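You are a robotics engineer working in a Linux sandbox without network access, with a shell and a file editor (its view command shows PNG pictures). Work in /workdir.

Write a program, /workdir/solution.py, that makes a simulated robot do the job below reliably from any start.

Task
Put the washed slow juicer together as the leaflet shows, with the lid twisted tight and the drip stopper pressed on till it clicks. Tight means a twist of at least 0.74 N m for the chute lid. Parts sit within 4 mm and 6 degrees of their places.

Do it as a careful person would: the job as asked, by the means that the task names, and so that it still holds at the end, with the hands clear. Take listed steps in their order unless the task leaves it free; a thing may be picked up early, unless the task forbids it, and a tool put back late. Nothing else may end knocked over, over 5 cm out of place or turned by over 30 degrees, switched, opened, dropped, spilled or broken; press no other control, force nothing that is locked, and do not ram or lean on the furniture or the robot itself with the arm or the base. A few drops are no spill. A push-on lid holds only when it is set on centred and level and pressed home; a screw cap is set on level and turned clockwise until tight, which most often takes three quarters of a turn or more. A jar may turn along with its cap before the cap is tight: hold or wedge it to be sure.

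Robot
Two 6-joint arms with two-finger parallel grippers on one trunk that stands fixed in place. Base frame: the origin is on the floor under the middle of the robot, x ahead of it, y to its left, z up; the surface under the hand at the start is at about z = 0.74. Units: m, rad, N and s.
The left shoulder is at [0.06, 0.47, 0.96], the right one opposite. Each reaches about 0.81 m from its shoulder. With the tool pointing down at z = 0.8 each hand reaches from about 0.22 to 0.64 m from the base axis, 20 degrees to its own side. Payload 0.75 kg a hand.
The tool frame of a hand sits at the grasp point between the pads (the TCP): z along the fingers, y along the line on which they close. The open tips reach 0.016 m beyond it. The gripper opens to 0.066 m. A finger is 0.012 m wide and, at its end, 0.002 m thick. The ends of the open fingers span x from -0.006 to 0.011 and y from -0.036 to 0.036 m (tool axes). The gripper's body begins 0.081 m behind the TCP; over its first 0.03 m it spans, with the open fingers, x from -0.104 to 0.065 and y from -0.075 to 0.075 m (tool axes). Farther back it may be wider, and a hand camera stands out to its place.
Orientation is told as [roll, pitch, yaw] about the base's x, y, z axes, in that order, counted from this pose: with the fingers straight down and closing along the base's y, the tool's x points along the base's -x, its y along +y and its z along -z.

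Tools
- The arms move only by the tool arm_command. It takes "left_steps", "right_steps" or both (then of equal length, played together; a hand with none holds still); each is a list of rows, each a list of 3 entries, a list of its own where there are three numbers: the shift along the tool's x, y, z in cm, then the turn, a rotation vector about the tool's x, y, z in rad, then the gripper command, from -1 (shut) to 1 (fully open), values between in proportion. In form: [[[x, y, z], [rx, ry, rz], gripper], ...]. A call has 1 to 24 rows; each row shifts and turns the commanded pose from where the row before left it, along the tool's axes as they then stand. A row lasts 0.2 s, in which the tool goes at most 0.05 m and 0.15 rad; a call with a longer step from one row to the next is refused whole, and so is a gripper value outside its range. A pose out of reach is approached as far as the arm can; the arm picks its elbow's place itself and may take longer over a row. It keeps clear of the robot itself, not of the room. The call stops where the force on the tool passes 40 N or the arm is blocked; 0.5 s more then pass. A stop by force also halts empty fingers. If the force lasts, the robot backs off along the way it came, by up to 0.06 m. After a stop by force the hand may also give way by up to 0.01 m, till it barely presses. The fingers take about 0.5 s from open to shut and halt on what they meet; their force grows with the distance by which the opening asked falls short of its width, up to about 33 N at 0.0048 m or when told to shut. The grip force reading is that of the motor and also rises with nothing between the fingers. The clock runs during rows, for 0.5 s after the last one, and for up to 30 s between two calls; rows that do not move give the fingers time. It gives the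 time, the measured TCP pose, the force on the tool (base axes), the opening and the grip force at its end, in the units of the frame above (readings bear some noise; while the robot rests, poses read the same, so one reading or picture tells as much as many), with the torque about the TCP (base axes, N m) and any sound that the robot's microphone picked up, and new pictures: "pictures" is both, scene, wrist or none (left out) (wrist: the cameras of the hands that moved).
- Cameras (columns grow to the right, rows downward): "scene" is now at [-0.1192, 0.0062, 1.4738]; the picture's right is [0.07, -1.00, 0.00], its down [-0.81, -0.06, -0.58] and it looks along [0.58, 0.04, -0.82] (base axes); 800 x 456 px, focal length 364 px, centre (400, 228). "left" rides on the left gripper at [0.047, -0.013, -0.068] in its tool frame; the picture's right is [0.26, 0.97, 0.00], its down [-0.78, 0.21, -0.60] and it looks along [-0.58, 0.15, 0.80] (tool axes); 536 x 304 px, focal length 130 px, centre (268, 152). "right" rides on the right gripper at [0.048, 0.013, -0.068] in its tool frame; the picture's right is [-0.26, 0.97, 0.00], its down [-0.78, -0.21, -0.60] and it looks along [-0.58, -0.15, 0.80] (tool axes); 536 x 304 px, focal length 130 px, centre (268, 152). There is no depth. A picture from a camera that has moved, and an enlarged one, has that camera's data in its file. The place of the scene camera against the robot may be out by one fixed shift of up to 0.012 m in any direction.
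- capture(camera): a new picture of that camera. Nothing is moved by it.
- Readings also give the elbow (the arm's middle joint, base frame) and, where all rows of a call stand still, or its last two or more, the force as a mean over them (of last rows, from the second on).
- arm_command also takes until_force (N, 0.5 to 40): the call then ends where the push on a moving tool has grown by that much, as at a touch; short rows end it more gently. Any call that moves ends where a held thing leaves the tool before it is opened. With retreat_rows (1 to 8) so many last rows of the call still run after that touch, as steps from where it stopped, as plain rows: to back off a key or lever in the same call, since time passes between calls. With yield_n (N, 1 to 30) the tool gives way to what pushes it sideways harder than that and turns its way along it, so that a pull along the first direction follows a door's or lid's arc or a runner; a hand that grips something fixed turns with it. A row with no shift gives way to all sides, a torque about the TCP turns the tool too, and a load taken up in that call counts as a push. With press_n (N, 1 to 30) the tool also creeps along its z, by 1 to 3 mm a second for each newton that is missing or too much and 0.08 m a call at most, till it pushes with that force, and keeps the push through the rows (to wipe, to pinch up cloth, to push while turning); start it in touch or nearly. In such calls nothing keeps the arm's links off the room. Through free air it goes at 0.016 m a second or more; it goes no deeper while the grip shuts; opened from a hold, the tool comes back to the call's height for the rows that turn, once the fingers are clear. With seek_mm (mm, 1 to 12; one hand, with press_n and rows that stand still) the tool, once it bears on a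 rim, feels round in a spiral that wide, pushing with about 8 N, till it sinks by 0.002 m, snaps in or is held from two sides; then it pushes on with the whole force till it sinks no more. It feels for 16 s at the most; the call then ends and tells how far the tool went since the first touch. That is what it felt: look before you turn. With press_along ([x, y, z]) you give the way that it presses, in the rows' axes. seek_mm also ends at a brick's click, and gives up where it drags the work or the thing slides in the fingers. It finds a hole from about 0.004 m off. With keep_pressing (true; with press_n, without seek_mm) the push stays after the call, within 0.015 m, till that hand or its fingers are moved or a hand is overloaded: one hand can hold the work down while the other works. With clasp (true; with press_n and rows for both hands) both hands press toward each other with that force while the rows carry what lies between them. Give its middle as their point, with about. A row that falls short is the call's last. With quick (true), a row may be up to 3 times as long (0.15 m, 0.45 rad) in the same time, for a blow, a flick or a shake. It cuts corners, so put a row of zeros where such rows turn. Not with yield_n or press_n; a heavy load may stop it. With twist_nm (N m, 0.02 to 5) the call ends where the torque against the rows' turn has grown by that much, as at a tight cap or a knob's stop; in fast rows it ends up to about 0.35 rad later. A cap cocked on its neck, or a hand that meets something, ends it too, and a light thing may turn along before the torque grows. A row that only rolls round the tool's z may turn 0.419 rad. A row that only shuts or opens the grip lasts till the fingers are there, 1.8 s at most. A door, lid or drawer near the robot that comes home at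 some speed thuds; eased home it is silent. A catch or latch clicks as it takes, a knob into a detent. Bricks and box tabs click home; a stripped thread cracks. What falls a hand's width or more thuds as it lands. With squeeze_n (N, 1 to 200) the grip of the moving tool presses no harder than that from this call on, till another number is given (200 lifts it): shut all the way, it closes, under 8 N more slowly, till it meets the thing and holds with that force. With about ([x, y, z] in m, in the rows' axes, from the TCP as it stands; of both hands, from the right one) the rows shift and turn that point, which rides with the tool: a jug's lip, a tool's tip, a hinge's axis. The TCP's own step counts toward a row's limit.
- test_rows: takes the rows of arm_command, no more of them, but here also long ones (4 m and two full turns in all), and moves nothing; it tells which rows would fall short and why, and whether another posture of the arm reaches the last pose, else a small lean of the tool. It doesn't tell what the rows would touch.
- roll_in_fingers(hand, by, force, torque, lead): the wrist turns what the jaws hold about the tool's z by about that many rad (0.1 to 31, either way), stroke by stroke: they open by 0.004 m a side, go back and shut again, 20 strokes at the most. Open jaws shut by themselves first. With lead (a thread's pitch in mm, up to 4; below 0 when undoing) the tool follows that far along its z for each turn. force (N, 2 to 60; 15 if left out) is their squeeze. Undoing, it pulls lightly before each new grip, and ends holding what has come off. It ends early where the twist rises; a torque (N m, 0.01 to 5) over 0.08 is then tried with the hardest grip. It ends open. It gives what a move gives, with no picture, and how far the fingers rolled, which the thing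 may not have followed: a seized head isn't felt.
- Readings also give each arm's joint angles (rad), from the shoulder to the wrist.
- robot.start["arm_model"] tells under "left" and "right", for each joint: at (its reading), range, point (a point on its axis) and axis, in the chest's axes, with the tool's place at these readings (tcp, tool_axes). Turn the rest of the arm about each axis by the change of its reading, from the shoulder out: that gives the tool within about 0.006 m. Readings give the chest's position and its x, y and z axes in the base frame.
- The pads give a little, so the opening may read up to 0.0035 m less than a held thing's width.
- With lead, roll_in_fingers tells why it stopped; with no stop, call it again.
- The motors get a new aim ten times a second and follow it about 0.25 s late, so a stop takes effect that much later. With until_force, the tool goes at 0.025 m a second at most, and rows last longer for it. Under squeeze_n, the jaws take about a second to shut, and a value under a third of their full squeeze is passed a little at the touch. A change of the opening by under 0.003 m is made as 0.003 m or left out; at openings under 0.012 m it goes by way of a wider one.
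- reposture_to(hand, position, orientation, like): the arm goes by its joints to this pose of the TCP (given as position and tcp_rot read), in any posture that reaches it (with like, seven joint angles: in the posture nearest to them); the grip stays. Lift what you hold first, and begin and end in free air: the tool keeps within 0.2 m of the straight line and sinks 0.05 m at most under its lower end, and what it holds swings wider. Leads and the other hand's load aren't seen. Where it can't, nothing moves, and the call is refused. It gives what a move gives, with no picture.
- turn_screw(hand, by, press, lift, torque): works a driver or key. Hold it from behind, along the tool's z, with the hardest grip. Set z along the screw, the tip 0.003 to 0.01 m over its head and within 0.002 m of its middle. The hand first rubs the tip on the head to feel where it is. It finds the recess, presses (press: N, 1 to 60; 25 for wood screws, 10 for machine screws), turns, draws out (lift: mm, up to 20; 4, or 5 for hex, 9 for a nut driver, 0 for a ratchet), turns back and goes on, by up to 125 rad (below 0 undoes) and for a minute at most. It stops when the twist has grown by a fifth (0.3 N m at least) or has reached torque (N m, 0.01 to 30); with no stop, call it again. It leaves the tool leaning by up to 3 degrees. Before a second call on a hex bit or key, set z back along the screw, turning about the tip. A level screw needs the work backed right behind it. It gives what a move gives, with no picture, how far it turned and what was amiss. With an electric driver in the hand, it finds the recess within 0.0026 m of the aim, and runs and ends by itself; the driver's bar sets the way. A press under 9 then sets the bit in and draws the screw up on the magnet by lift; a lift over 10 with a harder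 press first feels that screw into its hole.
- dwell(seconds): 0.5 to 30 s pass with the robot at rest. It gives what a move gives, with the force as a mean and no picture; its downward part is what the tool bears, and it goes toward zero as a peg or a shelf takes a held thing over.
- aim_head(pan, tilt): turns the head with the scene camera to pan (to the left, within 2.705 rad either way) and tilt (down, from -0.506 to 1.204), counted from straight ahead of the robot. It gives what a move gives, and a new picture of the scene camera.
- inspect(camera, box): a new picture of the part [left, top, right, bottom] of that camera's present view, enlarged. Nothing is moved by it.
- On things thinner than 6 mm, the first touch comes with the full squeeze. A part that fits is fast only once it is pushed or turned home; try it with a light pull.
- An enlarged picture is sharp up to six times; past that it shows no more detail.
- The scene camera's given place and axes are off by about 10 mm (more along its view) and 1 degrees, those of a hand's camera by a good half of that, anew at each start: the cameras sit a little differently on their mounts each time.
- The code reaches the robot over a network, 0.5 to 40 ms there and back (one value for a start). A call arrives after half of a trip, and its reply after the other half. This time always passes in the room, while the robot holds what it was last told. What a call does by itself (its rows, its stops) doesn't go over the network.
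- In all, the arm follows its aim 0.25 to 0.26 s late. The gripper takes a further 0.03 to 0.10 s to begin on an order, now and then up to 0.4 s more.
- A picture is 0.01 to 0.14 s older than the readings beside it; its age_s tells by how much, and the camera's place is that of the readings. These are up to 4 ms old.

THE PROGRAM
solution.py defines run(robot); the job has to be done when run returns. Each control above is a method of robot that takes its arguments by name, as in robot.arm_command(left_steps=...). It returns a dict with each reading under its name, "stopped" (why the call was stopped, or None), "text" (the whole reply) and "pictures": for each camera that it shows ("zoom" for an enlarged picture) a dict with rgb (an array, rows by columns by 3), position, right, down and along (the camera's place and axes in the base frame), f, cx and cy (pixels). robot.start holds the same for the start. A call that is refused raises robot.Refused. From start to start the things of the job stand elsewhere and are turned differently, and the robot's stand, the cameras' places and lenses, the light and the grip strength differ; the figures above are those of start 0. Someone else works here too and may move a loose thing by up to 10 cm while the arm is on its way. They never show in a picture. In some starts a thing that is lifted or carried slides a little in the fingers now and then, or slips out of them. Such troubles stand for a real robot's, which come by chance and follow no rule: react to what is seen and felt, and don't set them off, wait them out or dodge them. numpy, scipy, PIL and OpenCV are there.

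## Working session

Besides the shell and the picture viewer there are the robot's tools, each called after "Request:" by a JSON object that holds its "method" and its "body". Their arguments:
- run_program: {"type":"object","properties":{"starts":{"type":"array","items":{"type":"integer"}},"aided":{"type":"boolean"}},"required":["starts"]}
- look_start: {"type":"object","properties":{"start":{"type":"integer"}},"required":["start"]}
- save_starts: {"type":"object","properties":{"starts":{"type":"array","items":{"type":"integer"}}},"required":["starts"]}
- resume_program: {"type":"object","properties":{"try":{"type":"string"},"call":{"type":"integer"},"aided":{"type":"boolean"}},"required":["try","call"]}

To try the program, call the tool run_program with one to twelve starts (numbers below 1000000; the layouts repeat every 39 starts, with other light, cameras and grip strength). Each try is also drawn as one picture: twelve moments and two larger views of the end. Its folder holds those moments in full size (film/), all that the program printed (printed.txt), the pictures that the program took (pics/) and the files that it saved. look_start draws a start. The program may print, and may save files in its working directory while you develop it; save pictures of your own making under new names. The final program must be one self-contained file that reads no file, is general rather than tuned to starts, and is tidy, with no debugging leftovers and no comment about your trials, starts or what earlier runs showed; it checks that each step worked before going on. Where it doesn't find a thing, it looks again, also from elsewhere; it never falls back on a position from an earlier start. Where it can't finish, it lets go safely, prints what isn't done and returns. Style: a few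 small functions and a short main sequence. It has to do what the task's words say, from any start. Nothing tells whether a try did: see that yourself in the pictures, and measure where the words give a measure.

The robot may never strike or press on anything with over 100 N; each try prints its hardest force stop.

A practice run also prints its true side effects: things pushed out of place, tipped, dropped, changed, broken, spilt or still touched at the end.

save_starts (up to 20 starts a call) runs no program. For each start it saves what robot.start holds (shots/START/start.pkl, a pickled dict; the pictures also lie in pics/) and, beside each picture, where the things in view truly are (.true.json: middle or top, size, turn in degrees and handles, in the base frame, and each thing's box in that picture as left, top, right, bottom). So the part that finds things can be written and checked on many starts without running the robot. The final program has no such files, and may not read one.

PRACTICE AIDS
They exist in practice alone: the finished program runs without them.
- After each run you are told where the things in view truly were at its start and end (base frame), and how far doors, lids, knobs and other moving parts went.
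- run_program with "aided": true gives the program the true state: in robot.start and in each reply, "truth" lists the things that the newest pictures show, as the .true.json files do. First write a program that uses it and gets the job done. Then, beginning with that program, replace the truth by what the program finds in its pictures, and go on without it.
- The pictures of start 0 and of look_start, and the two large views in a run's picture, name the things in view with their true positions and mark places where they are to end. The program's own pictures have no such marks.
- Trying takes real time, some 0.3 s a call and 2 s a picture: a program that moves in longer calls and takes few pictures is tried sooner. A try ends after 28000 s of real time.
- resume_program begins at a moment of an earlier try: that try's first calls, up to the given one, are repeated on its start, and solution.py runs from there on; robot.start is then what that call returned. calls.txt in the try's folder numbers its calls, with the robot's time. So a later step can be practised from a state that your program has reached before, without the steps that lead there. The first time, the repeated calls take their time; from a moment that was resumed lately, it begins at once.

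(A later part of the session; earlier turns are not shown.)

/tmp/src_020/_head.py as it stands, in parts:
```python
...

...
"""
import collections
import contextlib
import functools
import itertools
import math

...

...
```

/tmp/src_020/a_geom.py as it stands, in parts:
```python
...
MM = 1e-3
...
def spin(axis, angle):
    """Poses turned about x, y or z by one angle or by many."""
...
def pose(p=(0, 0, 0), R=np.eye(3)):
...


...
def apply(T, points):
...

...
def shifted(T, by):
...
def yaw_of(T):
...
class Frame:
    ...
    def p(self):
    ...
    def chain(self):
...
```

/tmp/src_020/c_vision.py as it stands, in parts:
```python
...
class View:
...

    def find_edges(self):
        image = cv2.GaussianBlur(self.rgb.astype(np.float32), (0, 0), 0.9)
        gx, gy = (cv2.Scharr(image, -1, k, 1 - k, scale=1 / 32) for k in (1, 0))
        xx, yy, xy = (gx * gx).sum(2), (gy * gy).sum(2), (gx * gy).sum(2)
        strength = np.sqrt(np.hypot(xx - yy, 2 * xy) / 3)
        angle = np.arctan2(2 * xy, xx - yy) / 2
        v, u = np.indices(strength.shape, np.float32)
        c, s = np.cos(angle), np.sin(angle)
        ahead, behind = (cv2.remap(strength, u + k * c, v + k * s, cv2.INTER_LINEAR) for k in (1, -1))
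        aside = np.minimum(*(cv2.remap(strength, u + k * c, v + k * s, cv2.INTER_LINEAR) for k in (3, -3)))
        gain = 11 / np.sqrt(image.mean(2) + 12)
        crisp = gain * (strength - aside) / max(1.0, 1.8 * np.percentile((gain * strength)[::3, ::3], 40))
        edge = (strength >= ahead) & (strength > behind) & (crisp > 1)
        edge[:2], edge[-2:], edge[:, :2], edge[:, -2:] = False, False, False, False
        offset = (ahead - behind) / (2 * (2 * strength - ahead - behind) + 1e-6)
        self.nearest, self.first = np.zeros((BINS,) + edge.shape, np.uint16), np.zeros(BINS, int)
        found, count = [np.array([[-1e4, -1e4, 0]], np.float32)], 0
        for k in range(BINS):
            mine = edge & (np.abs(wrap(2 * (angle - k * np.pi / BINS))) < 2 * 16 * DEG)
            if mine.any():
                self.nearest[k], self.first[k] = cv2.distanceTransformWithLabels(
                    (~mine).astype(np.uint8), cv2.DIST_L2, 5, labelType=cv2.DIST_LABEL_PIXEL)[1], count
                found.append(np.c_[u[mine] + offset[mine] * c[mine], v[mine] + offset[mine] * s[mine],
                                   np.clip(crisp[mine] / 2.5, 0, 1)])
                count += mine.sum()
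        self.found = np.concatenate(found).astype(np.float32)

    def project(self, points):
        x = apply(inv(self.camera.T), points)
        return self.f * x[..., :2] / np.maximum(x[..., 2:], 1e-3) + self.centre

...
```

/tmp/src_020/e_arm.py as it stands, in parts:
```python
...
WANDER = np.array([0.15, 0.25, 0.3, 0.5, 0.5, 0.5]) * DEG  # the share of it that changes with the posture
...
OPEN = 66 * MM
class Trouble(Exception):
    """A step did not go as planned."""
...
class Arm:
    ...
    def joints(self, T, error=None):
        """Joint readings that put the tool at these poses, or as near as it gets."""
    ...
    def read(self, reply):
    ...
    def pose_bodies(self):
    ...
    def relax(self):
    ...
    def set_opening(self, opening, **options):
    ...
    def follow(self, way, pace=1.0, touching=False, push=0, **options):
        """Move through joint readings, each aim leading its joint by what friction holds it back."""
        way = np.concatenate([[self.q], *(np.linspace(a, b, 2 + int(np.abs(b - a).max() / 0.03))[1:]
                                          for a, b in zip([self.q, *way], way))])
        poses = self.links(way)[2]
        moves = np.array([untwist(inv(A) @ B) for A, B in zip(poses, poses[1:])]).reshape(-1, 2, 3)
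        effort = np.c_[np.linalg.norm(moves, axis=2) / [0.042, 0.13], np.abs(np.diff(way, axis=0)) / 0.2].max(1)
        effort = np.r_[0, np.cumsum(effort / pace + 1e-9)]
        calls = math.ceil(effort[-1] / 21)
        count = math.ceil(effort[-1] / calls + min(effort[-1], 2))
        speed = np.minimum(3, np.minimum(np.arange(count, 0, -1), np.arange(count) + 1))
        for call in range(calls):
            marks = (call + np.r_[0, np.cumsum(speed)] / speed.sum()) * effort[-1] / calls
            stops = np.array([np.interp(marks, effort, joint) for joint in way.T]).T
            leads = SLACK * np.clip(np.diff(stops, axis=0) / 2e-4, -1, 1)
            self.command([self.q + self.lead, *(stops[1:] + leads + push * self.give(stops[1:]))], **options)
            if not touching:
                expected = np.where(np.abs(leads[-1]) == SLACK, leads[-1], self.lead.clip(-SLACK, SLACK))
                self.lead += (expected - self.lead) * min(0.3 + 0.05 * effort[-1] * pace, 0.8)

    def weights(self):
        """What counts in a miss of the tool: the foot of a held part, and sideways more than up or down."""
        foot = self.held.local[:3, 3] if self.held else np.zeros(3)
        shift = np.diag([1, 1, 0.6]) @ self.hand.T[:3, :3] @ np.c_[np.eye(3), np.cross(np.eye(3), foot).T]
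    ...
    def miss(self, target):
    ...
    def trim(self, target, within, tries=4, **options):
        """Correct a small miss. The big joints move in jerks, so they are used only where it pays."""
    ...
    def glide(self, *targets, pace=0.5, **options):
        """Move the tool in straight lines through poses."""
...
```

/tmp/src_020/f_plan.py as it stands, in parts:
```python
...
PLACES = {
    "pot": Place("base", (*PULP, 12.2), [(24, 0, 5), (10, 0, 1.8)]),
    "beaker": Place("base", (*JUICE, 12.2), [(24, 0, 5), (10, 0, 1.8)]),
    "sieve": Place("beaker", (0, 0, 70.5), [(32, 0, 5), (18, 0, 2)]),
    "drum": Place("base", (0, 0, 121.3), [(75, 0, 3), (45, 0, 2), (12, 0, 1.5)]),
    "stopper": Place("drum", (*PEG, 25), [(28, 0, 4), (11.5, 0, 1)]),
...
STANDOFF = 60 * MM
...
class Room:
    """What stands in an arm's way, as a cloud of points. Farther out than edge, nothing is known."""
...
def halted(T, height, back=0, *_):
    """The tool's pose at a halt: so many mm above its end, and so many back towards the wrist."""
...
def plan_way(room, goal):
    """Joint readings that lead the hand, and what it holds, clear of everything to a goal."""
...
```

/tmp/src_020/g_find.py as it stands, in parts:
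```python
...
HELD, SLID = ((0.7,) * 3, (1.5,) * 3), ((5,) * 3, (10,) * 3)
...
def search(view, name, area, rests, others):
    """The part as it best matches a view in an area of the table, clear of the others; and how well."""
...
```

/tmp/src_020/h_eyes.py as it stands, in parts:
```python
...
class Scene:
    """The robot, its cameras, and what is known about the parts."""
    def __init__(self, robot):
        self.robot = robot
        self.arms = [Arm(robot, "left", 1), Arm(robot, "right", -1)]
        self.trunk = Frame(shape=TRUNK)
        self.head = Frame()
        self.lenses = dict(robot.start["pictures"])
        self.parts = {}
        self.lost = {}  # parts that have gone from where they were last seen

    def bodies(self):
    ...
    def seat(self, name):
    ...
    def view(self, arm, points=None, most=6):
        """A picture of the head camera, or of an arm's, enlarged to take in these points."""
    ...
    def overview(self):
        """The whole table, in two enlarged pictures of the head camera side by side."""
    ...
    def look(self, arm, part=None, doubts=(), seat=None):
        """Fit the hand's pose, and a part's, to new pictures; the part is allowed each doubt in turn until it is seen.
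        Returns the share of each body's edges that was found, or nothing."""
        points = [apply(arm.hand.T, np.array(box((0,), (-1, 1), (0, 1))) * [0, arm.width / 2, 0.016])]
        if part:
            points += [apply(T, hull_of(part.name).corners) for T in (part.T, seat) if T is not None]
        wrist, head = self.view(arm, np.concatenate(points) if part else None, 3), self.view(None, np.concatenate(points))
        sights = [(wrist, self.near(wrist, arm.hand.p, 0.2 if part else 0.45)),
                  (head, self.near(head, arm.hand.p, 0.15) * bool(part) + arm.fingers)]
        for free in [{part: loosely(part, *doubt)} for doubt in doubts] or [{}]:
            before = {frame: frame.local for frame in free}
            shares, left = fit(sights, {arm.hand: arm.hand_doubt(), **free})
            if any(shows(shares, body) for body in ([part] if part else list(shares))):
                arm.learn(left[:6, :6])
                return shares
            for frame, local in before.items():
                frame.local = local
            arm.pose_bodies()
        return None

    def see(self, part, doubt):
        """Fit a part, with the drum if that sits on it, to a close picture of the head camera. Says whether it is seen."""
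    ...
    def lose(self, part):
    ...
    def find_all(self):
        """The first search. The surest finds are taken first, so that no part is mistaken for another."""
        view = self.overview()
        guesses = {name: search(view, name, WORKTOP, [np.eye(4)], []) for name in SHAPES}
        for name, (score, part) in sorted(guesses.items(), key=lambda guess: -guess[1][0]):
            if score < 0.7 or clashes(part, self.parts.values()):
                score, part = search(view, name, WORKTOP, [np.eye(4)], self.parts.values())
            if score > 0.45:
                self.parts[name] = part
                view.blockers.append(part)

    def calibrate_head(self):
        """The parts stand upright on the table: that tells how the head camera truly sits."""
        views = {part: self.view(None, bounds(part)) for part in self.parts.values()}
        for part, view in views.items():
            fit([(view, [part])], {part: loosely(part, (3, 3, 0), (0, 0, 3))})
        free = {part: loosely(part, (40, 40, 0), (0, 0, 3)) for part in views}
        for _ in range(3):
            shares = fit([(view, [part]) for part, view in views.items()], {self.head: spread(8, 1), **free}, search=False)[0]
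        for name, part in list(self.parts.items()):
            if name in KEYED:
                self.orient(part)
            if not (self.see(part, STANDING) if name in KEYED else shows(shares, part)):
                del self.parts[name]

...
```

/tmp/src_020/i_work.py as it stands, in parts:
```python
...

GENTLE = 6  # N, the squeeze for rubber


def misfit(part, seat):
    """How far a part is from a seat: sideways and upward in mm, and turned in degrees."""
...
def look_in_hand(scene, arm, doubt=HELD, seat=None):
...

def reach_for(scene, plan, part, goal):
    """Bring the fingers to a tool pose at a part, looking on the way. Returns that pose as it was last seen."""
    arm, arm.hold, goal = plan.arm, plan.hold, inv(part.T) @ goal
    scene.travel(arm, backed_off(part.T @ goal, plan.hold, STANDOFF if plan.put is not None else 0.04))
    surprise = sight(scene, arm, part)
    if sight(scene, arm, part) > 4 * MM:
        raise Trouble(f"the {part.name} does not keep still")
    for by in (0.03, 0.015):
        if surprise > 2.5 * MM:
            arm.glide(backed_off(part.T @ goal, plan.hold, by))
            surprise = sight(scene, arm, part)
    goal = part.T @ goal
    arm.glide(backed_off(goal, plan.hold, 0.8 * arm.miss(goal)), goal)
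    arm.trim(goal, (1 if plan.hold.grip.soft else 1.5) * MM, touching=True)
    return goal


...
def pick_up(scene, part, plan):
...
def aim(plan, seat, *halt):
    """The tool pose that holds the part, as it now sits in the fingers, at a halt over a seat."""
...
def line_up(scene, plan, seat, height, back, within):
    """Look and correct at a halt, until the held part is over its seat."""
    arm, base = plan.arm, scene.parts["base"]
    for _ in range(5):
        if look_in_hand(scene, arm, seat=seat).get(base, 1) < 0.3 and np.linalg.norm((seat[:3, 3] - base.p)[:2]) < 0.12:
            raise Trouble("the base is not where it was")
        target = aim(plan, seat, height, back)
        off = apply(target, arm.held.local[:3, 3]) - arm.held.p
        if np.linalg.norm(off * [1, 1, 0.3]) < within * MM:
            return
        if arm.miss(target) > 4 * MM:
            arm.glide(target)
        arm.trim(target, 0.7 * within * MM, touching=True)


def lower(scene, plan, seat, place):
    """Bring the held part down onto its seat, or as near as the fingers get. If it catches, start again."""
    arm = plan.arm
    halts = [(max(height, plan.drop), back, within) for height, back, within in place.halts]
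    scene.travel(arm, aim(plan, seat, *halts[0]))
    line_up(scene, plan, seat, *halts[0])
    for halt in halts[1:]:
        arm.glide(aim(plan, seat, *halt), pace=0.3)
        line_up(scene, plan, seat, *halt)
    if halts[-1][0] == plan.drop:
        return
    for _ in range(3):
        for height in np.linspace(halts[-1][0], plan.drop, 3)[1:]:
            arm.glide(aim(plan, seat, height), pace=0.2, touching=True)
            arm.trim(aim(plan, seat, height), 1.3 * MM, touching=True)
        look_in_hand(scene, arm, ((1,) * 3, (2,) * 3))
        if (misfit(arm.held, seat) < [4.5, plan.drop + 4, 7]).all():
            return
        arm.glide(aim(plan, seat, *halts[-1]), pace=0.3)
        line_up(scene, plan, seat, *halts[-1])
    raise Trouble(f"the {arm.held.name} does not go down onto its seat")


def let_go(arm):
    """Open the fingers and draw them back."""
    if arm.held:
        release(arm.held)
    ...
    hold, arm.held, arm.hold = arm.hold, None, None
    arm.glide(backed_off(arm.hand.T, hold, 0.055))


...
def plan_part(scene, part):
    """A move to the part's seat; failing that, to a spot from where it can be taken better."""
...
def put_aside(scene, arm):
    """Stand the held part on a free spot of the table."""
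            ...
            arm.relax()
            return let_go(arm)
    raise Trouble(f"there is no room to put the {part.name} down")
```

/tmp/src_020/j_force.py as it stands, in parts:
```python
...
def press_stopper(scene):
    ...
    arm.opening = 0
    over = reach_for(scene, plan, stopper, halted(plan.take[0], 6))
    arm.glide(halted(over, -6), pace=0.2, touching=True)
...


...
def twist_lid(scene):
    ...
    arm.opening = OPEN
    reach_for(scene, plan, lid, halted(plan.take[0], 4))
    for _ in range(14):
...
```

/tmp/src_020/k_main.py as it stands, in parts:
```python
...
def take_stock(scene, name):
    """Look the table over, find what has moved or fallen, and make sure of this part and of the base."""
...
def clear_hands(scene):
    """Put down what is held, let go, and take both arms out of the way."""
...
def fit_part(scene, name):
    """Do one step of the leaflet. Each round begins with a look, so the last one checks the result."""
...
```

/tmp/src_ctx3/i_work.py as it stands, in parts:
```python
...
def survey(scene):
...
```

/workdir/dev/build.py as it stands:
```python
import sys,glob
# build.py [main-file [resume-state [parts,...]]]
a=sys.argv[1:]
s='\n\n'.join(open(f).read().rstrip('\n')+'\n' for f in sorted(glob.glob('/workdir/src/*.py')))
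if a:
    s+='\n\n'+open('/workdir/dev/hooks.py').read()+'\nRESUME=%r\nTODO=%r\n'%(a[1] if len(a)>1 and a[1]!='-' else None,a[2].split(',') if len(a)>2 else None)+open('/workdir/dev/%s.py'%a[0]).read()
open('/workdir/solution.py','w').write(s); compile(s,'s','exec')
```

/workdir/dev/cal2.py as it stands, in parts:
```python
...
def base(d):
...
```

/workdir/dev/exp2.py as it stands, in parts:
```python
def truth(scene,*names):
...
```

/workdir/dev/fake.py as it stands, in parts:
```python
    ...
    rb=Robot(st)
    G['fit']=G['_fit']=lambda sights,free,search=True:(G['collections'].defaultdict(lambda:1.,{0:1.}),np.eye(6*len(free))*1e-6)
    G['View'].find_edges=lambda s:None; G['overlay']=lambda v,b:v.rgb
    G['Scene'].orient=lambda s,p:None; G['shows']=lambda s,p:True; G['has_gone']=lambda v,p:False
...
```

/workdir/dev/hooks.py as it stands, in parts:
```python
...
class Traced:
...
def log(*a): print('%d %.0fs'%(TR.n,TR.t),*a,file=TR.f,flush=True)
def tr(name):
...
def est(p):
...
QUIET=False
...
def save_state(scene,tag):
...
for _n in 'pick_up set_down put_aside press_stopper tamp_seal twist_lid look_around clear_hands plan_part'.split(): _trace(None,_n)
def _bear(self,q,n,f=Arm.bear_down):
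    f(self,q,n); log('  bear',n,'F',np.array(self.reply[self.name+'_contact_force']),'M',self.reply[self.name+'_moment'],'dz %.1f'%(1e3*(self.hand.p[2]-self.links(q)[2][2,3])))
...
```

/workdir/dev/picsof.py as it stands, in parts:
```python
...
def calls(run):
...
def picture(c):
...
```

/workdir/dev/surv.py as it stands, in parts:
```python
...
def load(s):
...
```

```bash
cd /workdir; f(){ grep -v "stops so far: [0-9], the hardest at 40 N$" runs/020_start$1/log.txt | awk -v a=$2 -v b=$3 '($1>=a && $1<=b)' | cut -c1-150; }; echo 2; f 2 525 620 | grep -v "^[0-9]* [0-9]*s       \(base\|drum\)" | grep -v "  fit " | head -70;  python3 -c "
import cv2,numpy as np
ims=[cv2.imread('runs/020_start4/fit%d.jpg'%n) for n in (740,743,747)]
W=max(i.shape[1] for i in ims); print([i.shape for i in ims])
cv2.imwrite('view/a.png',np.vstack([np.pad(i,((0,0),(0,W-i.shape[1]),(0,0))) for i in ims]))"
```

```text
2
527 683s - take_stock lid misfit [ 0.6 -0.   0.1] | true 494 15 z188..263 t0 y145 | base base 470.1 2.8 z0.0 t0.0 y-97 true 470 18 z0..182 t0 y-97 1.9
527 683s DONE lid [ 0.6 -0.   0.1] | true 494 15 z188..263 t0 y145
527 683s STATE hopper {'arm_command': '241:1097s', 'aim_head': '1:4s', 'inspectscene': '183:438s', 'inspectleft': '56:91s', 'inspectright': '46:79s'} 
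527 683s - clear_hands  0.0s
530 683s - take_stock hopper misfit [ 458.1 -249.7    0. ] | true 521 -442 z0..46 t0 y8 | base base 470.1 2.8 z0.0 t0.0 y-97 true 470 18 z0..182 t0 y-
530 683s PLAN hopper right lean 45 flip 0 pinch 1 cost 3.8 drop 0 0.2s
530 683s - plan_part  0.3s
533 691s       hopper 517.3 -457.6 z0.1 t0.0 y0 | true 521 -442 z0..46 t0 y8
535 691s       hopper 517.2 -457.6 z0.2 t0.0 y0 | true 521 -442 z0..46 t0 y8
536 695s   glide r x1 miss [ 0.2 -0.5  1.5] 0.3deg F [-7.3  2.   4.7] Mz 0.02 w23.4
537 696s - grasp w3.6 g30.8 0.0s
538 698s   glide r x1 miss [-0.9 -0.4  1.6] 0.1deg F [ 3.2 -0.8 -5.6] Mz 0.08 w3.0
540 698s       hopper 514.6 -461.0 z38.0 t6.7 y0 | true 523 -449 z24..88 t7 y16
540 698s - pick_up  3.8s
543 705s       hopper 494.4 -8.6 z264.4 t2.7 y-26 | true 496 7 z260..313 t3 y-10
544 708s   glide r x1 miss [ 2.2 -0.9  1.8] 0.8deg F [-6.7 -6.8 -4.9] Mz -0.05 w2.1
546 708s       hopper 492.7 1.6 z280.2 t1.1 y-25 | true 494 17 z278..327 t1 y-10
546 708s - line_up hopper (32, 0, 5) misfit [ 3.4 30.5  1.1] 4.1s
547 711s   glide r x1 miss [-0.2 -1.6  1.1] 0.3deg F [2.6 1.1 2.7] Mz 0.08 w2.1
549 711s       hopper 495.4 1.0 z265.6 t0.4 y-25 | true 497 16 z264..311 t0 y-10
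549 711s - line_up hopper (18, 0, 1.3) misfit [ 1.  15.9  0.4] 1.9s
550 714s   glide r x1 miss [-0.4 -2.  -4.1] 0.2deg F [10.2 10.7  6.6] Mz 0.07 w2.1
554 717s   trim r x4 miss [-0.2 -1.2 -3.7] 0.3deg F [-0.4 -0.5  1.9] Mz 0.07 w2.1
555 718s   glide r x1 miss [ -1.1  -2.1 -12.6] 1.6deg F [7.8 7.8 8.2] Mz 0.1 w1.8
559 722s   trim r x4 miss [ -1.2  -1.3 -12.2] 1.5deg F [-3.7 -4.8  4.2] Mz -0.03 w1.8
561 722s       hopper 496.9 1.4 z264.1 t4.1 y-25 | true 498 17 z259..314 t4 y-9
562 725s   glide r x1 miss [ 0.9 -1.2  2.1] 0.4deg F [-10.1 -11.9  -5.8] Mz -0.04 w1.8
564 725s       hopper 493.8 0.0 z263.9 t1.8 y-25 | true 496 15 z260..311 t2 y-9
568 731s   trim r x4 miss [-0.4 -0.8  0.7] 0.8deg F [12.  12.6  3.7] Mz 0.08 w1.8
570 731s       hopper 496.5 1.0 z265.9 t0.9 y-26 | true 498 16 z264..312 t1 y-10
574 736s   trim r x4 miss [ 0.7 -0.8  0.9] 0.8deg F [5.6 6.1 0.5] Mz -0.08 w1.8
576 736s       hopper 495.2 0.7 z265.9 t0.7 y-26 | true 497 16 z264..312 t1 y-10
576 736s - line_up hopper (18, 0, 1.3) misfit [ 0.5 16.2  0.7] 6.3s
577 739s   glide r x1 miss [-0.5 -1.  -5.2] 0.7deg F [ 9.  10.2  3.2] Mz -0.04 w1.8
581 742s   trim r x4 miss [-0.9 -0.8 -4.6] 0.9deg F [-6.  -7.   1.3] Mz 0.11 w1.8
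582 743s   glide r x1 miss [ -2.8  -1.7 -12.1] 1.7deg F [ 4.2  4.1 11.1] Mz 0.03 w1.8
586 747s   trim r x4 miss [ -0.7  -0.8 -12.7] 2.0deg F [-0.3 -0.9  6.7] Mz 0.1 w1.8
588 747s       hopper 496.5 1.6 z264.0 t3.7 y-25 | true 498 17 z259..313 t4 y-9
589 750s   glide r x1 miss [ 1.1 -0.8  1.7] 0.3deg F [ -9.6 -11.5  -5.5] Mz 0.09 w1.8
591 750s       hopper 494.0 -0.8 z263.7 t2.4 y-25 | true 496 15 z259..312 t2 y-9
592 754s   trim r x1 miss [ 0.7 -0.4  0.5] 0.2deg F [-8.2 -6.4 -3.6] Mz -0.05 w1.8
594 754s       hopper 494.6 1.2 z266.8 t0.1 y-25 | true 496 17 z266..312 t0 y-10
596 757s   trim r x2 miss [ 0.6 -0.1 -0.4] 0.4deg F [-9.3 -9.1 -5.9] Mz 0.0 w1.8
598 757s       hopper 494.6 -0.4 z267.4 t0.4 y-25 | true 496 15 z266..313 t0 y-10
598 757s - line_up hopper (18, 0, 1.3) misfit [ 0.8 17.7  0.4] 5.9s
599 760s   glide r x1 miss [-0.7 -1.2 -4.7] 0.7deg F [ 9.7 11.7  5. ] Mz 0.01 w1.8
603 764s   trim r x4 miss [-0.6 -1.1 -4.7] 0.6deg F [1.6 0.6 1.7] Mz 0.07 w1.8
604 765s   glide r x1 miss [ -3.5  -1.  -12. ] 1.9deg F [ 5.5  5.5 11.3] Mz 0.11 w1.8
608 769s   trim r x4 miss [ -3.   -1.1 -13.1] 1.8deg F [-7.6 -7.   3. ] Mz -0.1 w1.8
610 769s       hopper 498.3 1.4 z264.5 t3.4 y-25 | true 499 17 z260..314 t3 y-9
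611 772s   glide r x1 miss [-0.2 -1.1  0.3] 0.2deg F [-10.4 -12.4  -5.2] Mz 0.09 w1.5
613 772s       hopper 495.5 -0.5 z265.1 t2.3 y-25 | true 497 15 z261..313 t2 y-10
617 777s   trim r x4 miss [ 0.6 -0.4 -0.2] 0.5deg F [-2.5 -1.5 -2.4] Mz -0.04 w1.5
619 777s       hopper 494.6 0.4 z267.0 t0.5 y-25 | true 496 16 z266..313 t0 y-9
619 777s - line_up hopper (18, 0, 1.3) misfit [ 0.8 17.3  0.5] 4.5s
619 777s TROUBLE in set_down Trouble the hopper does not go down onto its seat
[(456, 1185, 3), (456, 1223, 3), (456, 1223, 3)]
```

View /workdir/view/a.png

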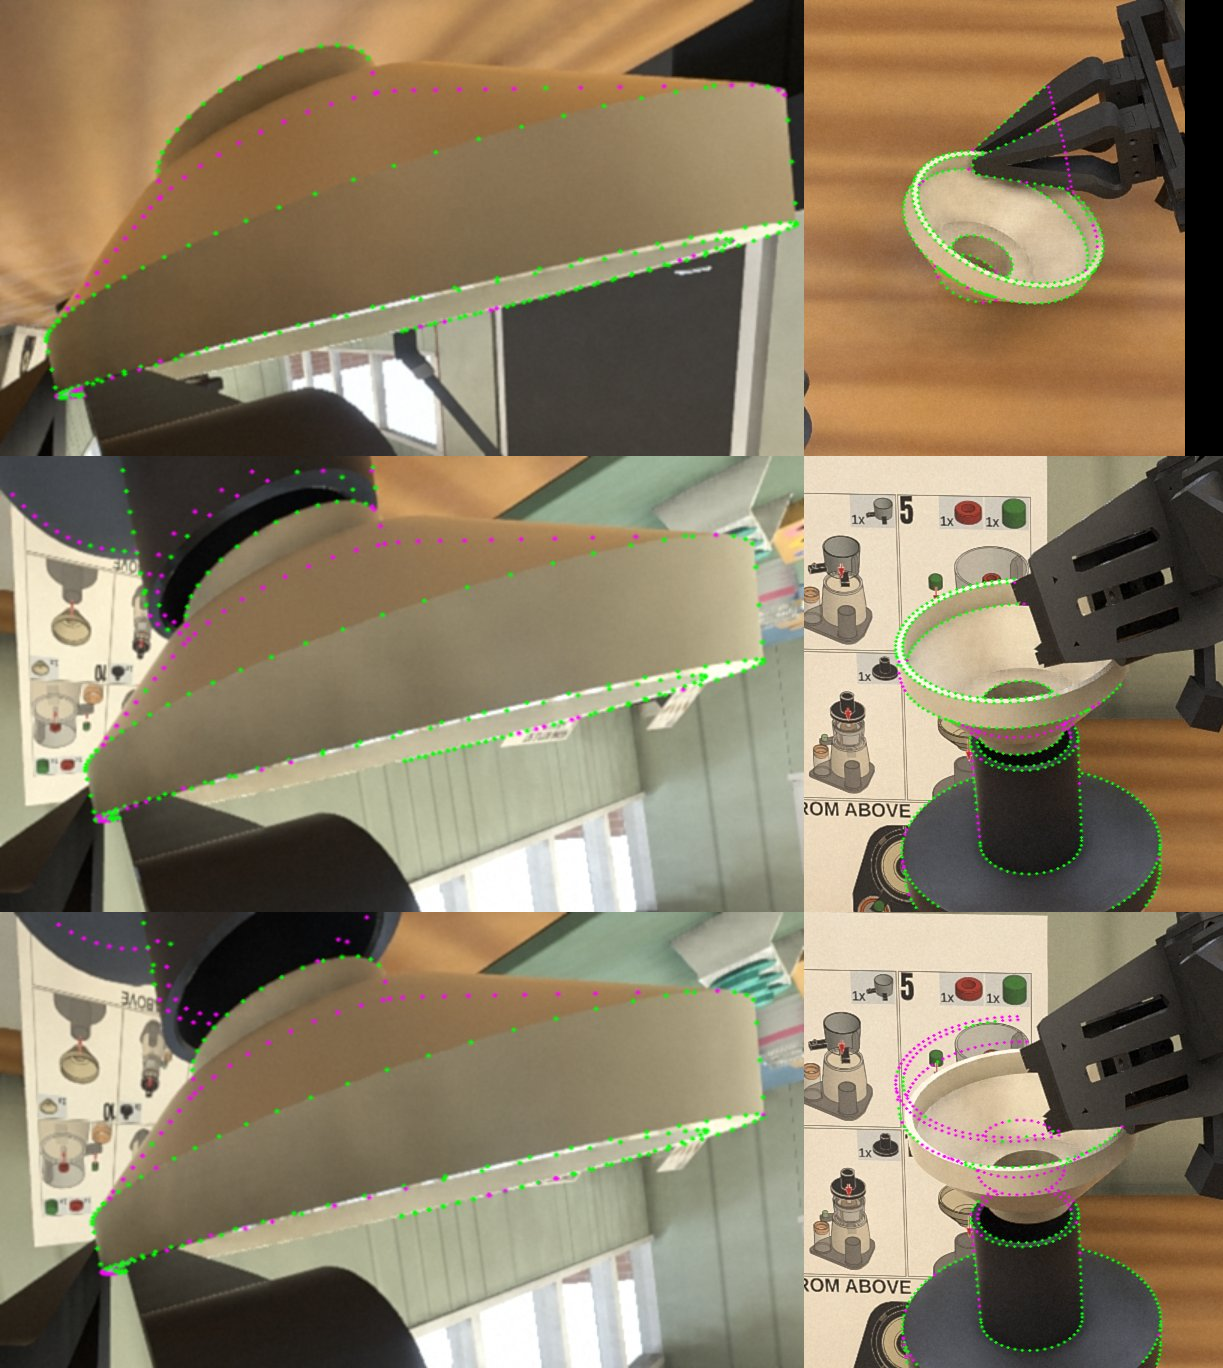

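```bash
cd /workdir; awk '/^741 /{f=1} /^751 /{f=0} f' runs/020_start4/raw.txt | grep -E "^[0-9]|time|right_(pos|tcp|joint|contact)" | cut -c1-120; awk '/^746 /{f=1} /^747 /{f=0} f' runs/020_start4/raw.txt; cd dev; python3 - <<'E'
from picsof import *
C=calls('020_start4')
for n in (742,743,746,747):
    P=picture(C[n]); print(n,{k:v for k,v in P.items() if k!='rgb'})
E
```

```text
741 arm_command {'right_steps': 19} 
 time: 942.0
right_position: [0.5988, 0.0176, 1.063]
right_tcp_rot: [-0.005, -0.979, 0.609]
right_contact_force: [-11.2, -10.7, -3.4]
right_joint angles: [0.775, 0.904, 0.0, 0.41, -0.188, 0.866, 0.216]
742 inspect {'camera': 'right', 'box': [228.7501043245968, 0.0, 533.5870994673315, 172.89262411080477]} 
 1.76 times; it has an f, cx and cy of its own
743 inspect {'camera': 'scene', 'box': [312.330616224325, 90.07808176348863, 445.6639495576584, 166.07808176348863]} 
 6.00 times; it has an f, cx and cy of its own
744 arm_command {'right_steps': 2} 
 time: 944.9
right_position: [0.6035, 0.019, 1.0647]
right_tcp_rot: [-0.001, -0.986, 0.607]
right_contact_force: [-1.1, 0.2, -0.8]
right_joint angles: [0.77, 0.997, 0.0, 0.227, -0.169, 0.946, 0.19]
745 arm_command {'right_steps': 1} 
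 time: 945.7
right_position: [0.6032, 0.017, 1.0782]
right_tcp_rot: [0.0, -1.009, 0.599]
right_contact_force: [4.7, 3.6, -2.6]
right_joint angles: [0.77, 0.965, 0.0, 0.258, -0.182, 0.925, 0.202]
746 inspect {'camera': 'right', 'box': [226.0480392708829, 0.0, 533.1092298762873, 174.1541081045577]} 
 1.74 times; it has an f, cx and cy of its own
747 inspect {'camera': 'scene', 'box': [312.24026136292616, 86.70149760393087, 445.5735946962594, 162.70149760393087]} 
 6.00 times; it has an f, cx and cy of its own
748 arm_command {'right_steps': 2} 
 time: 948.7
right_position: [0.6016, 0.0152, 1.0832]
right_tcp_rot: [0.0, -1.007, 0.597]
right_contact_force: [-3.4, -3.9, -1.8]
right_joint angles: [0.77, 0.949, 0.0, 0.267, -0.182, 0.932, 0.202]
749 inspect {'camera': 'right', 'box': [240.50531869358525, 0.0, 532.4207879990147, 165.5639975165122]} 
 1.83 times; it has an f, cx and cy of its own
750 inspect {'camera': 'scene', 'box': [312.4527062057588, 79.50701039924316, 445.78603953909203, 155.50701039924314]} 
 6.00 times; it has an f, cx and cy of its own
746 inspect {'camera': 'right', 'box': [226.0480392708829, 0.0, 533.1092298762873, 174.1541081045577]} 
 1.74 times; it has an f, cx and cy of its own
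742 {'position': [0.5223, -0.0184, 1.062], 'right': [-0.4308, 0.878, 0.2086], 'down': [0.0634, -0.2012, 0.9775], 'along': [0.9003, 0.4343, 0.031], 'f': 228.7, 'cx': 69.0, 'cy': 267.3, 'age_s': 0.028}
743 {'position': [-0.1148, -0.0001, 1.4786], 'right': [-0.0011, -1.0, 0.0], 'down': [-0.7847, 0.0009, -0.6199], 'along': [0.6199, -0.0007, -0.7847], 'f': 1635.7, 'cx': 525.9, 'cy': 827.1, 'age_s': 0.029}
746 {'position': [0.5264, -0.0188, 1.0752], 'right': [-0.4317, 0.8757, 0.2165], 'down': [0.0394, -0.2214, 0.9744], 'along': [0.9012, 0.4291, 0.0611], 'f': 227.0, 'cx': 73.3, 'cy': 265.3, 'age_s': 0.031}
747 {'position': [-0.1148, -0.0001, 1.4786], 'right': [-0.0011, -1.0, 0.0], 'down': [-0.7847, 0.0009, -0.6199], 'along': [0.6199, -0.0007, -0.7847], 'f': 1635.7, 'cx': 526.5, 'cy': 847.5, 'age_s': 0.031}
```

```bash
cd /workdir/dev; cat > bias.py <<'E'
import re,glob,sys,collections,numpy as np
np.set_printoptions(precision=1,suppress=True,linewidth=200)
ON=dict(pot='base',beaker='base',sieve='beaker',drum='base',stopper='base',seal='base',cage='base',basket='base',auger='base',lid='base',hopper='lid',pusher='hopper')
R=collections.defaultdict(list); H=collections.defaultdict(list)
for d in sorted(sum([glob.glob('/workdir/runs/%s_*'%p) for p in sys.argv[1:]],[])):
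    last={}; got={}
    for l in open(d+'/log.txt'):
        m=re.match(r'\d+ \d+s\s+(\w+) ([-\d.]+) ([-\d.]+) z([-\d.]+) t([\d.]+) y\S+ \| true (-?\d+) (-?\d+) z(-?\d+)\.\.(-?\d+) t(\d+)',l)
        if m:
            v=list(map(float,m.groups()[1:])); last[m.group(1)]=np.array([v[4]-v[0],v[5]-v[1],(v[6]+v[7])/2-v[2]])
        m=re.search(r'line_up (\w+) \((\d+)',l)
        if m and ON[m.group(1)] in last: got[m.group(1)]=last[m.group(1)]-last[ON[m.group(1)]]*[1,1,0]
        m=re.search(r'DONE (\w+)',l)
        if m and m.group(1) in got: R[m.group(1)].append(got[m.group(1)]); H[m.group(1)].append(last[m.group(1)]-last[ON[m.group(1)]]*[1,1,0])
for k,v in R.items():
    v=np.array(v); h=np.array(H[k]); print(k,'held mean',v.mean(0),'sd',v.std(0),'| seated mean',h.mean(0),'sd',h.std(0),'| x',v[:,0])
E
python3 bias.py 020; cd ..; for s in 16 19 4 14 9 11 1 2 5; do echo -n "$s: "; grep -E "line_up" runs/020_start$s/log.txt | awk '{print $5}' | uniq -c | awk '{printf "%s:%s ",$2,$1}'; echo; done
```

```text
pot held mean [-0.3  0.1 40.7] sd [1.3 1.2 0.4] | seated mean [ 0.   0.1 41.2] sd [1.4 1.3 0.1] | x [-0.4 -3.5  1.2 -0.7 -1.3  0.5  0.5 -0.9  1.2  0.3]
beaker held mean [ 0.6  0.5 41.2] sd [1.1 1.1 0.7] | seated mean [ 0.8  0.6 41.8] sd [1.3 1.2 0.4] | x [ 2.1  2.  -0.8  1.5  0.9 -0.2 -0.2  1.  -1.2]
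sieve held mean [ 0.2 -0.  12.5] sd [0.8 0.5 0.4] | seated mean [-0.1 -0.1 12.9] sd [0.7 0.3 0.3] | x [ 0.3 -0.6  0.   0.   0.5 -1.2  0.4  1.   1.5]
drum held mean [ 1.3  0.4 38.2] sd [0.6 0.3 0.2] | seated mean [ 1.4  0.4 38.3] sd [0.3 0.4 0.1] | x [2.  1.  1.3 1.6 1.5 1.9 0.1 1.7 0.8]
stopper held mean [-0.2  0.8 10.5] sd [1.1 0.9 0.5] | seated mean [0.7 0.5 9.3] sd [1.  0.7 0.2] | x [ 1.2  1.3 -1.8 -0.4 -1.2 -0.8 -0.5  1.1 -1. ]
seal held mean [ 0.4 -0.1  5.1] sd [0.4 0.5 0.4] | seated mean [-0.2  0.3  5.3] sd [0.7 0.8 0.4] | x [ 0.3 -0.   0.5  0.2  0.5  0.8  0.9  0.5 -0.3]
cage held mean [ 0.1 -0.2 33.2] sd [0.5 0.8 0.2] | seated mean [-0.1 -0.1 33.1] sd [0.7 0.4 0.4] | x [ 0.2 -0.9  0.1  0.5  0.5  0.4 -0.5  0.6 -0.2]
basket held mean [-0.2  0.1 33.8] sd [0.6 0.5 0.3] | seated mean [-0.1  0.  33.7] sd [0.4 0.5 0.2] | x [ 0.  -1.4  0.2  0.3 -0.8  0.3  0.   0.  -0.6]
auger held mean [-0.2 -0.  38.1] sd [0.3 0.6 0.3] | seated mean [-0.  -0.1 38.3] sd [0.4 0.7 0.2] | x [ 0.3 -0.6 -0.8 -0.1 -0.2  0.   0.  -0.1 -0.4]
lid held mean [ 0.  -0.  37.7] sd [0.6 0.6 0.4] | seated mean [-0.1 -0.1 37.5] sd [0.5 0.4 0.2] | x [ 0.2 -1.4 -0.2  0.7  0.6  0.5 -0.3  0.5 -0.3]
hopper held mean [-0.6  0.  23.2] sd [1.3 0.4 0.6] | seated mean [-0.  -0.1 23.1] sd [0.5 0.5 0.3] | x [-1.4  0.3  0.   0.  -3.8 -1.7  0.4  0.   0.4]
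pusher held mean [-0.1  0.2 46.2] sd [0.4 0.6 0.5] | seated mean [-0.1  0.  46.4] sd [0.8 0.4 0.6] | x [-0.2  0.4  0.1 -0.3  0.  -0.3 -0.9  0.   0.2]
16: pot:2 beaker:2 sieve:2 drum:3 stopper:2 seal:3 auger:3 cage:2 basket:2 auger:3 lid:2 hopper:2 pusher:4 
19: pot:2 beaker:2 sieve:2 drum:3 stopper:2 seal:3 cage:2 basket:2 auger:3 lid:2 hopper:2 pusher:2 
4: pot:2 beaker:2 sieve:2 drum:3 stopper:2 seal:3 cage:2 basket:2 auger:3 lid:6 line_up:1 hopper:3 pusher:2 
14: pot:2 beaker:2 sieve:2 drum:3 stopper:2 seal:3 cage:2 basket:2 auger:3 lid:2 line_up:1 hopper:2 pusher:2 
9: pot:2 beaker:2 sieve:2 drum:3 stopper:2 seal:3 cage:2 basket:2 auger:3 lid:2 hopper:2 pusher:2 
11: pot:2 beaker:2 sieve:2 drum:3 stopper:2 seal:4 cage:2 basket:2 auger:3 lid:2 hopper:2 pusher:2 
1: pot:2 beaker:2 sieve:2 drum:3 stopper:2 seal:3 cage:3 basket:2 auger:3 lid:2 hopper:2 pusher:2 
2: pot:2 beaker:2 sieve:2 drum:3 stopper:2 seal:3 cage:2 basket:2 auger:3 lid:2 hopper:7 pusher:2 
5: pot:2 beaker:2 sieve:2 drum:3 stopper:2 seal:3 cage:2 basket:2 auger:3 lid:2 hopper:2 pusher:2 
```

```bash
cd /workdir; grep -h " glide " runs/020_*/log.txt | python3 -c "
import sys,re,numpy as np
v=np.array([[float(x) for x in re.search(r'miss \[(.*?)\]',l).group(1).split()] for l in sys.stdin]); m=np.linalg.norm(v*[1,1,.6],axis=1); print(len(m),np.percentile(m,[50,90,99]),np.sort(m)[-12:].round())"
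python3 - <<'E'
def sub(f,a,b):
    s=open(f).read(); assert s.count(a)==1,(f,a); open(f,'w').write(s.replace(a,b))
# 1 standoff
sub('src/i_work.py','def reach_for(scene, plan, part, goal):','def reach_for(scene, plan, part, goal, standoff=STANDOFF):')
sub('src/i_work.py','STANDOFF if plan.put is not None else 0.04))','standoff))')
sub('src/j_force.py','halted(plan.take[0], 6))','halted(plan.take[0], 6), 0.04)')
sub('src/j_force.py','reach_for(scene, plan, lid, halted(plan.take[0], 4))','reach_for(scene, plan, lid, halted(plan.take[0], 4), 0.08)')
sub('src/j_force.py','            return let_go(arm)\n','            return let_go(arm, 0.08)\n')
sub('src/i_work.py','def let_go(arm):','def let_go(arm, by=0.055):')
sub('src/i_work.py','hold, 0.055))','hold, by))')
sub('src/i_work.py','''    for by in (0.03, 0.015):
        if surprise > 2.5 * MM:
''','''    for by in (0.03, 0.015):
        if surprise > 2.5 * MM:
''')
# 2,4 lower
s=open('src/i_work.py').read()
a=s.index('    for _ in range(3):\n        for height'); b=s.index('    raise Trouble(f"the {arm.held.name} does not go down')
s=s[:a]+'''    for tries, aside in enumerate(FEELERS):
        guess = shifted(seat, aside)
        if tries:
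            arm.glide(aim(plan, guess, *halts[-1]), pace=0.3)
            line_up(scene, plan, guess, *halts[-1])
        for height in np.linspace(halts[-1][0], plan.drop, 3)[1:]:
            arm.glide(aim(plan, guess, height), pace=0.2, touching=True)
            arm.trim(aim(plan, guess, height), 1.3 * MM, touching=True)
        scene.look(arm, arm.held, [((1,) * 3, (2,) * 3), SLID])
        if (misfit(arm.held, seat) < [4.5, plan.drop + 4, 7]).all():
            return
    arm.glide(aim(plan, seat, *halts[0]), pace=0.3)
'''+s[b:]
s=s.replace("If it catches, start again.","If it catches, try a little to the side.")
s=s.replace('''GENTLE = 6  # N, the squeeze for rubber
''','''GENTLE = 6  # N, the squeeze for rubber
FEELERS = np.array([(0, 0, 0), (-1.5, 0, 0), (1.5, 0, 0), (0, 1.5, 0), (0, -1.5, 0)]) * MM
''')
open('src/i_work.py','w').write(s)
# 5
sub('src/i_work.py','''        if look_in_hand(scene, arm, seat=seat).get(base, 1) < 0.3 and np.linalg.norm((seat[:3, 3] - base.p)[:2]) < 0.12:
            raise Trouble("the base is not where it was")
''','''        juicer = [share for body, share in look_in_hand(scene, arm, seat=seat).items() if base in body.chain()]
        if max(juicer, default=1) < 0.3 and np.linalg.norm((seat[:3, 3] - base.p)[:2]) < 0.12:
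            raise Trouble("the juicer is not where it was")
''')
# 3
sub('src/h_eyes.py','''            arm.pose_bodies()
        return None
''','''            arm.pose_bodies()
            arm.doubt[:6, :6] += np.diag(2 * WANDER) ** 2
        return None
''')
sub('src/h_eyes.py','''the part is allowed each doubt in turn until it is seen.
        Returns''','''the part is allowed each doubt in turn until it is seen,
        and the hand more each time. Returns''')
# held back
sub('src/e_arm.py','''                self.lead += (expected - self.lead) * min(0.3 + 0.05 * effort[-1] * pace, 0.8)
''','''                self.lead += (expected - self.lead) * min(0.3 + 0.05 * effort[-1] * pace, 0.8)
        if not touching and self.miss(poses[-1]) > 0.025:
            self.relax()
            raise Trouble(f"something holds the {self.name} arm back")
''')
# news
sub('src/c_vision.py','    def find_edges(self):','    def find_edges(self, within=True):')
sub('src/c_vision.py','& (crisp > 1)\n','& (crisp > 1) & within\n')
sub('src/c_vision.py','''    def project(self, points):''','''    def since(self, earlier):
        """This view with only those edges that lie where it differs from an earlier one."""
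        now, then = (cv2.GaussianBlur(view.rgb.astype(np.float32), (0, 0), 2) for view in (self, earlier))
        changed = np.abs(now - then).max(2) > 7 + 0.06 * then.max(2)
        news = copy.copy(self)
        news.find_edges(cv2.dilate(changed.astype(np.uint8), np.ones((5, 5))) > 0)
        return news

    def project(self, points):''')
sub('src/_head.py','import contextlib\n','import contextlib\nimport copy\n')
sub('src/h_eyes.py','''        view = self.overview()
        guesses''','''        view = self.first_view = self.overview()
        guesses''')
sub('src/h_eyes.py','''        self.parts = {}
''','''        self.first_view = None
        self.parts = {}
''')
sub('dev/hooks.py',"def _bear(","""def _travel(self,arm,target,f=Scene.travel):
    f(self,arm,target); log('  travel',arm.name[0],'miss %.0f'%(arm.miss(target)*1e3))
Scene.travel=_travel
def _bear(""")
E
cat > dev/main_drop.py <<'E'
exec_placeholder=None
def vseat(self,name):
    on=PLACES[name].on; under=self.parts['base'].T if on=='base' else vseat(self,on)
    return pose(apply(under,np.array(PLACES[name].seat)*MM))@spin(Z,yaw_of(under))
def run(robot):
    global TR,QUIET,recover,fit_part
    TR=robot=Traced(robot); QUIET=True
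    rng=np.random.default_rng(int(abs(robot.start['left_position'][0])*1e4)); real=int(TR.truth['base']['yaw'])%2
    try:
        scene=Scene(robot); survey(scene); _rec=recover; gone=[]
        recover=lambda s,v,n: n in gone or _rec(s,v,n)
        for name in PLACES:
            try:
                if real and name in('pot','beaker','sieve','drum'):
                    fit_part(scene,name); continue
                Scene.seat=vseat
                clear_hands(scene); part=take_stock(scene,name); plan,seat,place=plan_part(scene,part); pick_up(scene,part,plan); arm=plan.arm
                h=place.halts[0]; target=aim(plan,seat,max(h[0],plan.drop),h[1])
                others=[b for b in scene.bodies() if b not in (*arm.bodies,arm.held)]
                way=plan_way(Room(arm,others,max(.56,target[0,3],arm.hand.p[0],arm.held.p[0])+.12),arm.joints(target))
                Q=np.concatenate([np.linspace(a,b,2+int(np.abs(b-a).max()/.02)) for a,b in zip([arm.q,*way],way)]); k=int(rng.uniform(.1,1)*len(Q))
                arm.follow(Q[:k+1]); log('DROP',name,'share %.2f'%(k/len(Q)),est(part))
                arm.opening=min(OPEN,arm.width+.014); arm.follow(Q[k:k+4]); scene.lose(part); gone.append(name)
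                arm.set_opening(arm.opening); clear_hands(scene); scene.overview(); save_state(scene,'drop_'+name); log('LANDED',name,tr(name))
                pickle.dump(part.T,open('last_%s.pkl'%name,'wb'))
            except (Trouble,robot.Refused) as e: log('TROUBLE',name,e)
    except Exception:
        log(traceback.format_exc()); print(traceback.format_exc()[-600:])
E
sed -i 1d dev/main_drop.py
sed -i "s/G\['View'\].find_edges=lambda s:None/G['View'].find_edges=lambda s,w=0:None/" dev/fake.py
export OMP_NUM_THREADS=1 OPENBLAS_NUM_THREADS=1; python3 dev/build.py main_drop; python3 dev/fake.py 3; grep -E "DROP|TROUBLE|LANDED" /tmp/fake3/log.txt | head -8
for s in 0 3 6 8 10 12 13 15 17 18; do python3 -c "
import json; t=[t for t in json.load(open('shots/$s/pics/000_scene.true.json'))['things'] if t['name']=='juicer motor base'][0]; print($s,int(t['yaw'])%2,end='; ')"; done
```

```text
954 [1.93168277 3.88683975 8.23626923] [ 8.  8.  8. 10. 14. 24. 24. 24. 25. 29. 32. 32.]
3 time 55 calls 94 ['50 29s TROUBLE in put_aside Trouble there is no room to put the pot down', '50 29s TROUBLE pot there is no room to put the pot down', '54 31s TROUBLE in put_aside Trouble there is no room to put the pot down', '54 31s TROUBLE beaker there is no room to put the pot down', '58 33s TROUBLE in put_aside Trouble there is no room to put the pot down', '58 33s TROUBLE sieve there is no room to put the pot down', '62 36s TROUBLE in put_aside Trouble there is no room to put the pot down', '62 36s TROUBLE drum there is no room to put the pot down', '66 38s TROUBLE in put_aside Trouble there is no room to put the pot down', '66 38s TROUBLE stopper there is no room to put the pot down', '70 41s TROUBLE in put_aside Trouble there is no room to put the pot down', '70 41s TROUBLE seal there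 is no room to put the pot down', '74 44s TROUBLE in put_aside Trouble there is no room to put the pot down', '74 44s TROUBLE cage there is no room to put the pot down', '78 47s TROUBLE in put_aside Trouble there is no room to put the pot down', '78 47s TROUBLE basket there is no room to put the pot down', '82 50s TROUBLE in put_aside Trouble there is no room to put the pot down', '82 50s TROUBLE auger there is no room to put the pot down', '86 52s TROUBLE in put_aside Trouble there is no room to put the pot down', '86 52s TROUBLE lid there is no room to put the pot down', '90 53s TROUBLE in put_aside Trouble there is no room to put the pot down', '90 53s TROUBLE hopper there is no room to put the pot down', '94 55s TROUBLE in put_aside Trouble there is no room to put the pot down', '94 55s TROUBLE pusher there is no room to put the pot down']
44 25s DROP pot share 0.08 pot 364.0 -154.2 z40.7 t0.0 y154
50 29s TROUBLE in put_aside Trouble there is no room to put the pot down
50 29s TROUBLE pot there is no room to put the pot down
54 31s TROUBLE in put_aside Trouble there is no room to put the pot down
54 31s TROUBLE beaker there is no room to put the pot down
58 33s TROUBLE in put_aside Trouble there is no room to put the pot down
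58 33s TROUBLE sieve there is no room to put the pot down
62 36s TROUBLE in put_aside Trouble there is no room to put the pot down
0 0; 3 0; 6 0; 8 0; 10 1; 12 0; 13 0; 15 1; 17 0; 18 0; 
```

```bash
cd /workdir; sed -i "s/scene.lose(part); gone.append(name)/scene.lose(part); arm.held=None; gone.append(name)/; s/real=int(TR.truth\['base'\]\['yaw'\])%2/real=TR.truth['base']['centre'][1]>0.01/" dev/main_drop.py
export OMP_NUM_THREADS=1 OPENBLAS_NUM_THREADS=1; python3 dev/build.py main_drop; python3 dev/fake.py 3 | cut -c1-300; grep -E "DROP|TROUBLE|LANDED" /tmp/fake3/log.txt | head -8
for s in 0 3 6 8 10 12 13 15 17 18; do python3 -c "
import json; t=[t for t in json.load(open('shots/$s/pics/000_scene.true.json'))['things'] if t['name']=='juicer motor base'][0]; print($s,t['centre'][1]>0.01,end='; ')"; done
```

```text
n set_down
    lower(scene, plan, seat, place)
    ~~~~~^^^^^^^^^^^^^^^^^^^^^^^^^^
  File "solution.py", line 1318, in lower
    line_up(scene, plan, seat, *halts[0])
    ~~~~~~~^^^^^^^^^^^^^^^^^^^^^^^^^^^^^^
  File "solution.py", line 1715, in g
    try: r=f(*a,**k)
           ~^^^^^^^^
  File "solution.py", line 1301, in line_up
    juicer = [share for body, share in look_in_hand(scene, arm, seat=seat).items() if base in body.chain()]
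                                                                                              ^^^^^^^^^^
AttributeError: 'int' object has no attribute 'chain'

3 time 26 calls 46 ["46 26s TROUBLE in line_up AttributeError 'int' object has no attribute 'chain'"]
46 26s TROUBLE in line_up AttributeError 'int' object has no attribute 'chain'
0 False; 3 True; 6 False; 8 True; 10 True; 12 False; 13 False; 15 False; 17 False; 18 True; 
```

```bash
cd /workdir; sed -i "s/lambda:1.,{0:1.})/lambda:1.,{G['Frame']():1.})/" dev/fake.py
export OMP_NUM_THREADS=1 OPENBLAS_NUM_THREADS=1; python3 dev/fake.py 3 | cut -c1-300; grep -E "DROP|TROUBLE|LANDED" /tmp/fake3/log.txt | head -8
```

```text
3 time 245 calls 332 []
177 114s DROP stopper share 0.10 stopper 256.3 291.9 z52.1 t1.1 y-152
185 124s LANDED stopper 226 318 z0..18 t0 y-163
199 133s DROP seal share 0.16 seal 362.0 273.4 z79.8 t6.8 y45
206 140s LANDED seal 293 335 z0..10 t0 y17
220 149s DROP cage share 0.60 cage 500.3 138.0 z273.3 t2.7 y-77
227 157s LANDED cage 454 467 z0..66 t0 y-78
241 166s DROP basket share 0.25 basket 413.0 394.2 z108.3 t4.4 y111
248 172s LANDED basket 281 492 z0..68 t0 y142
```

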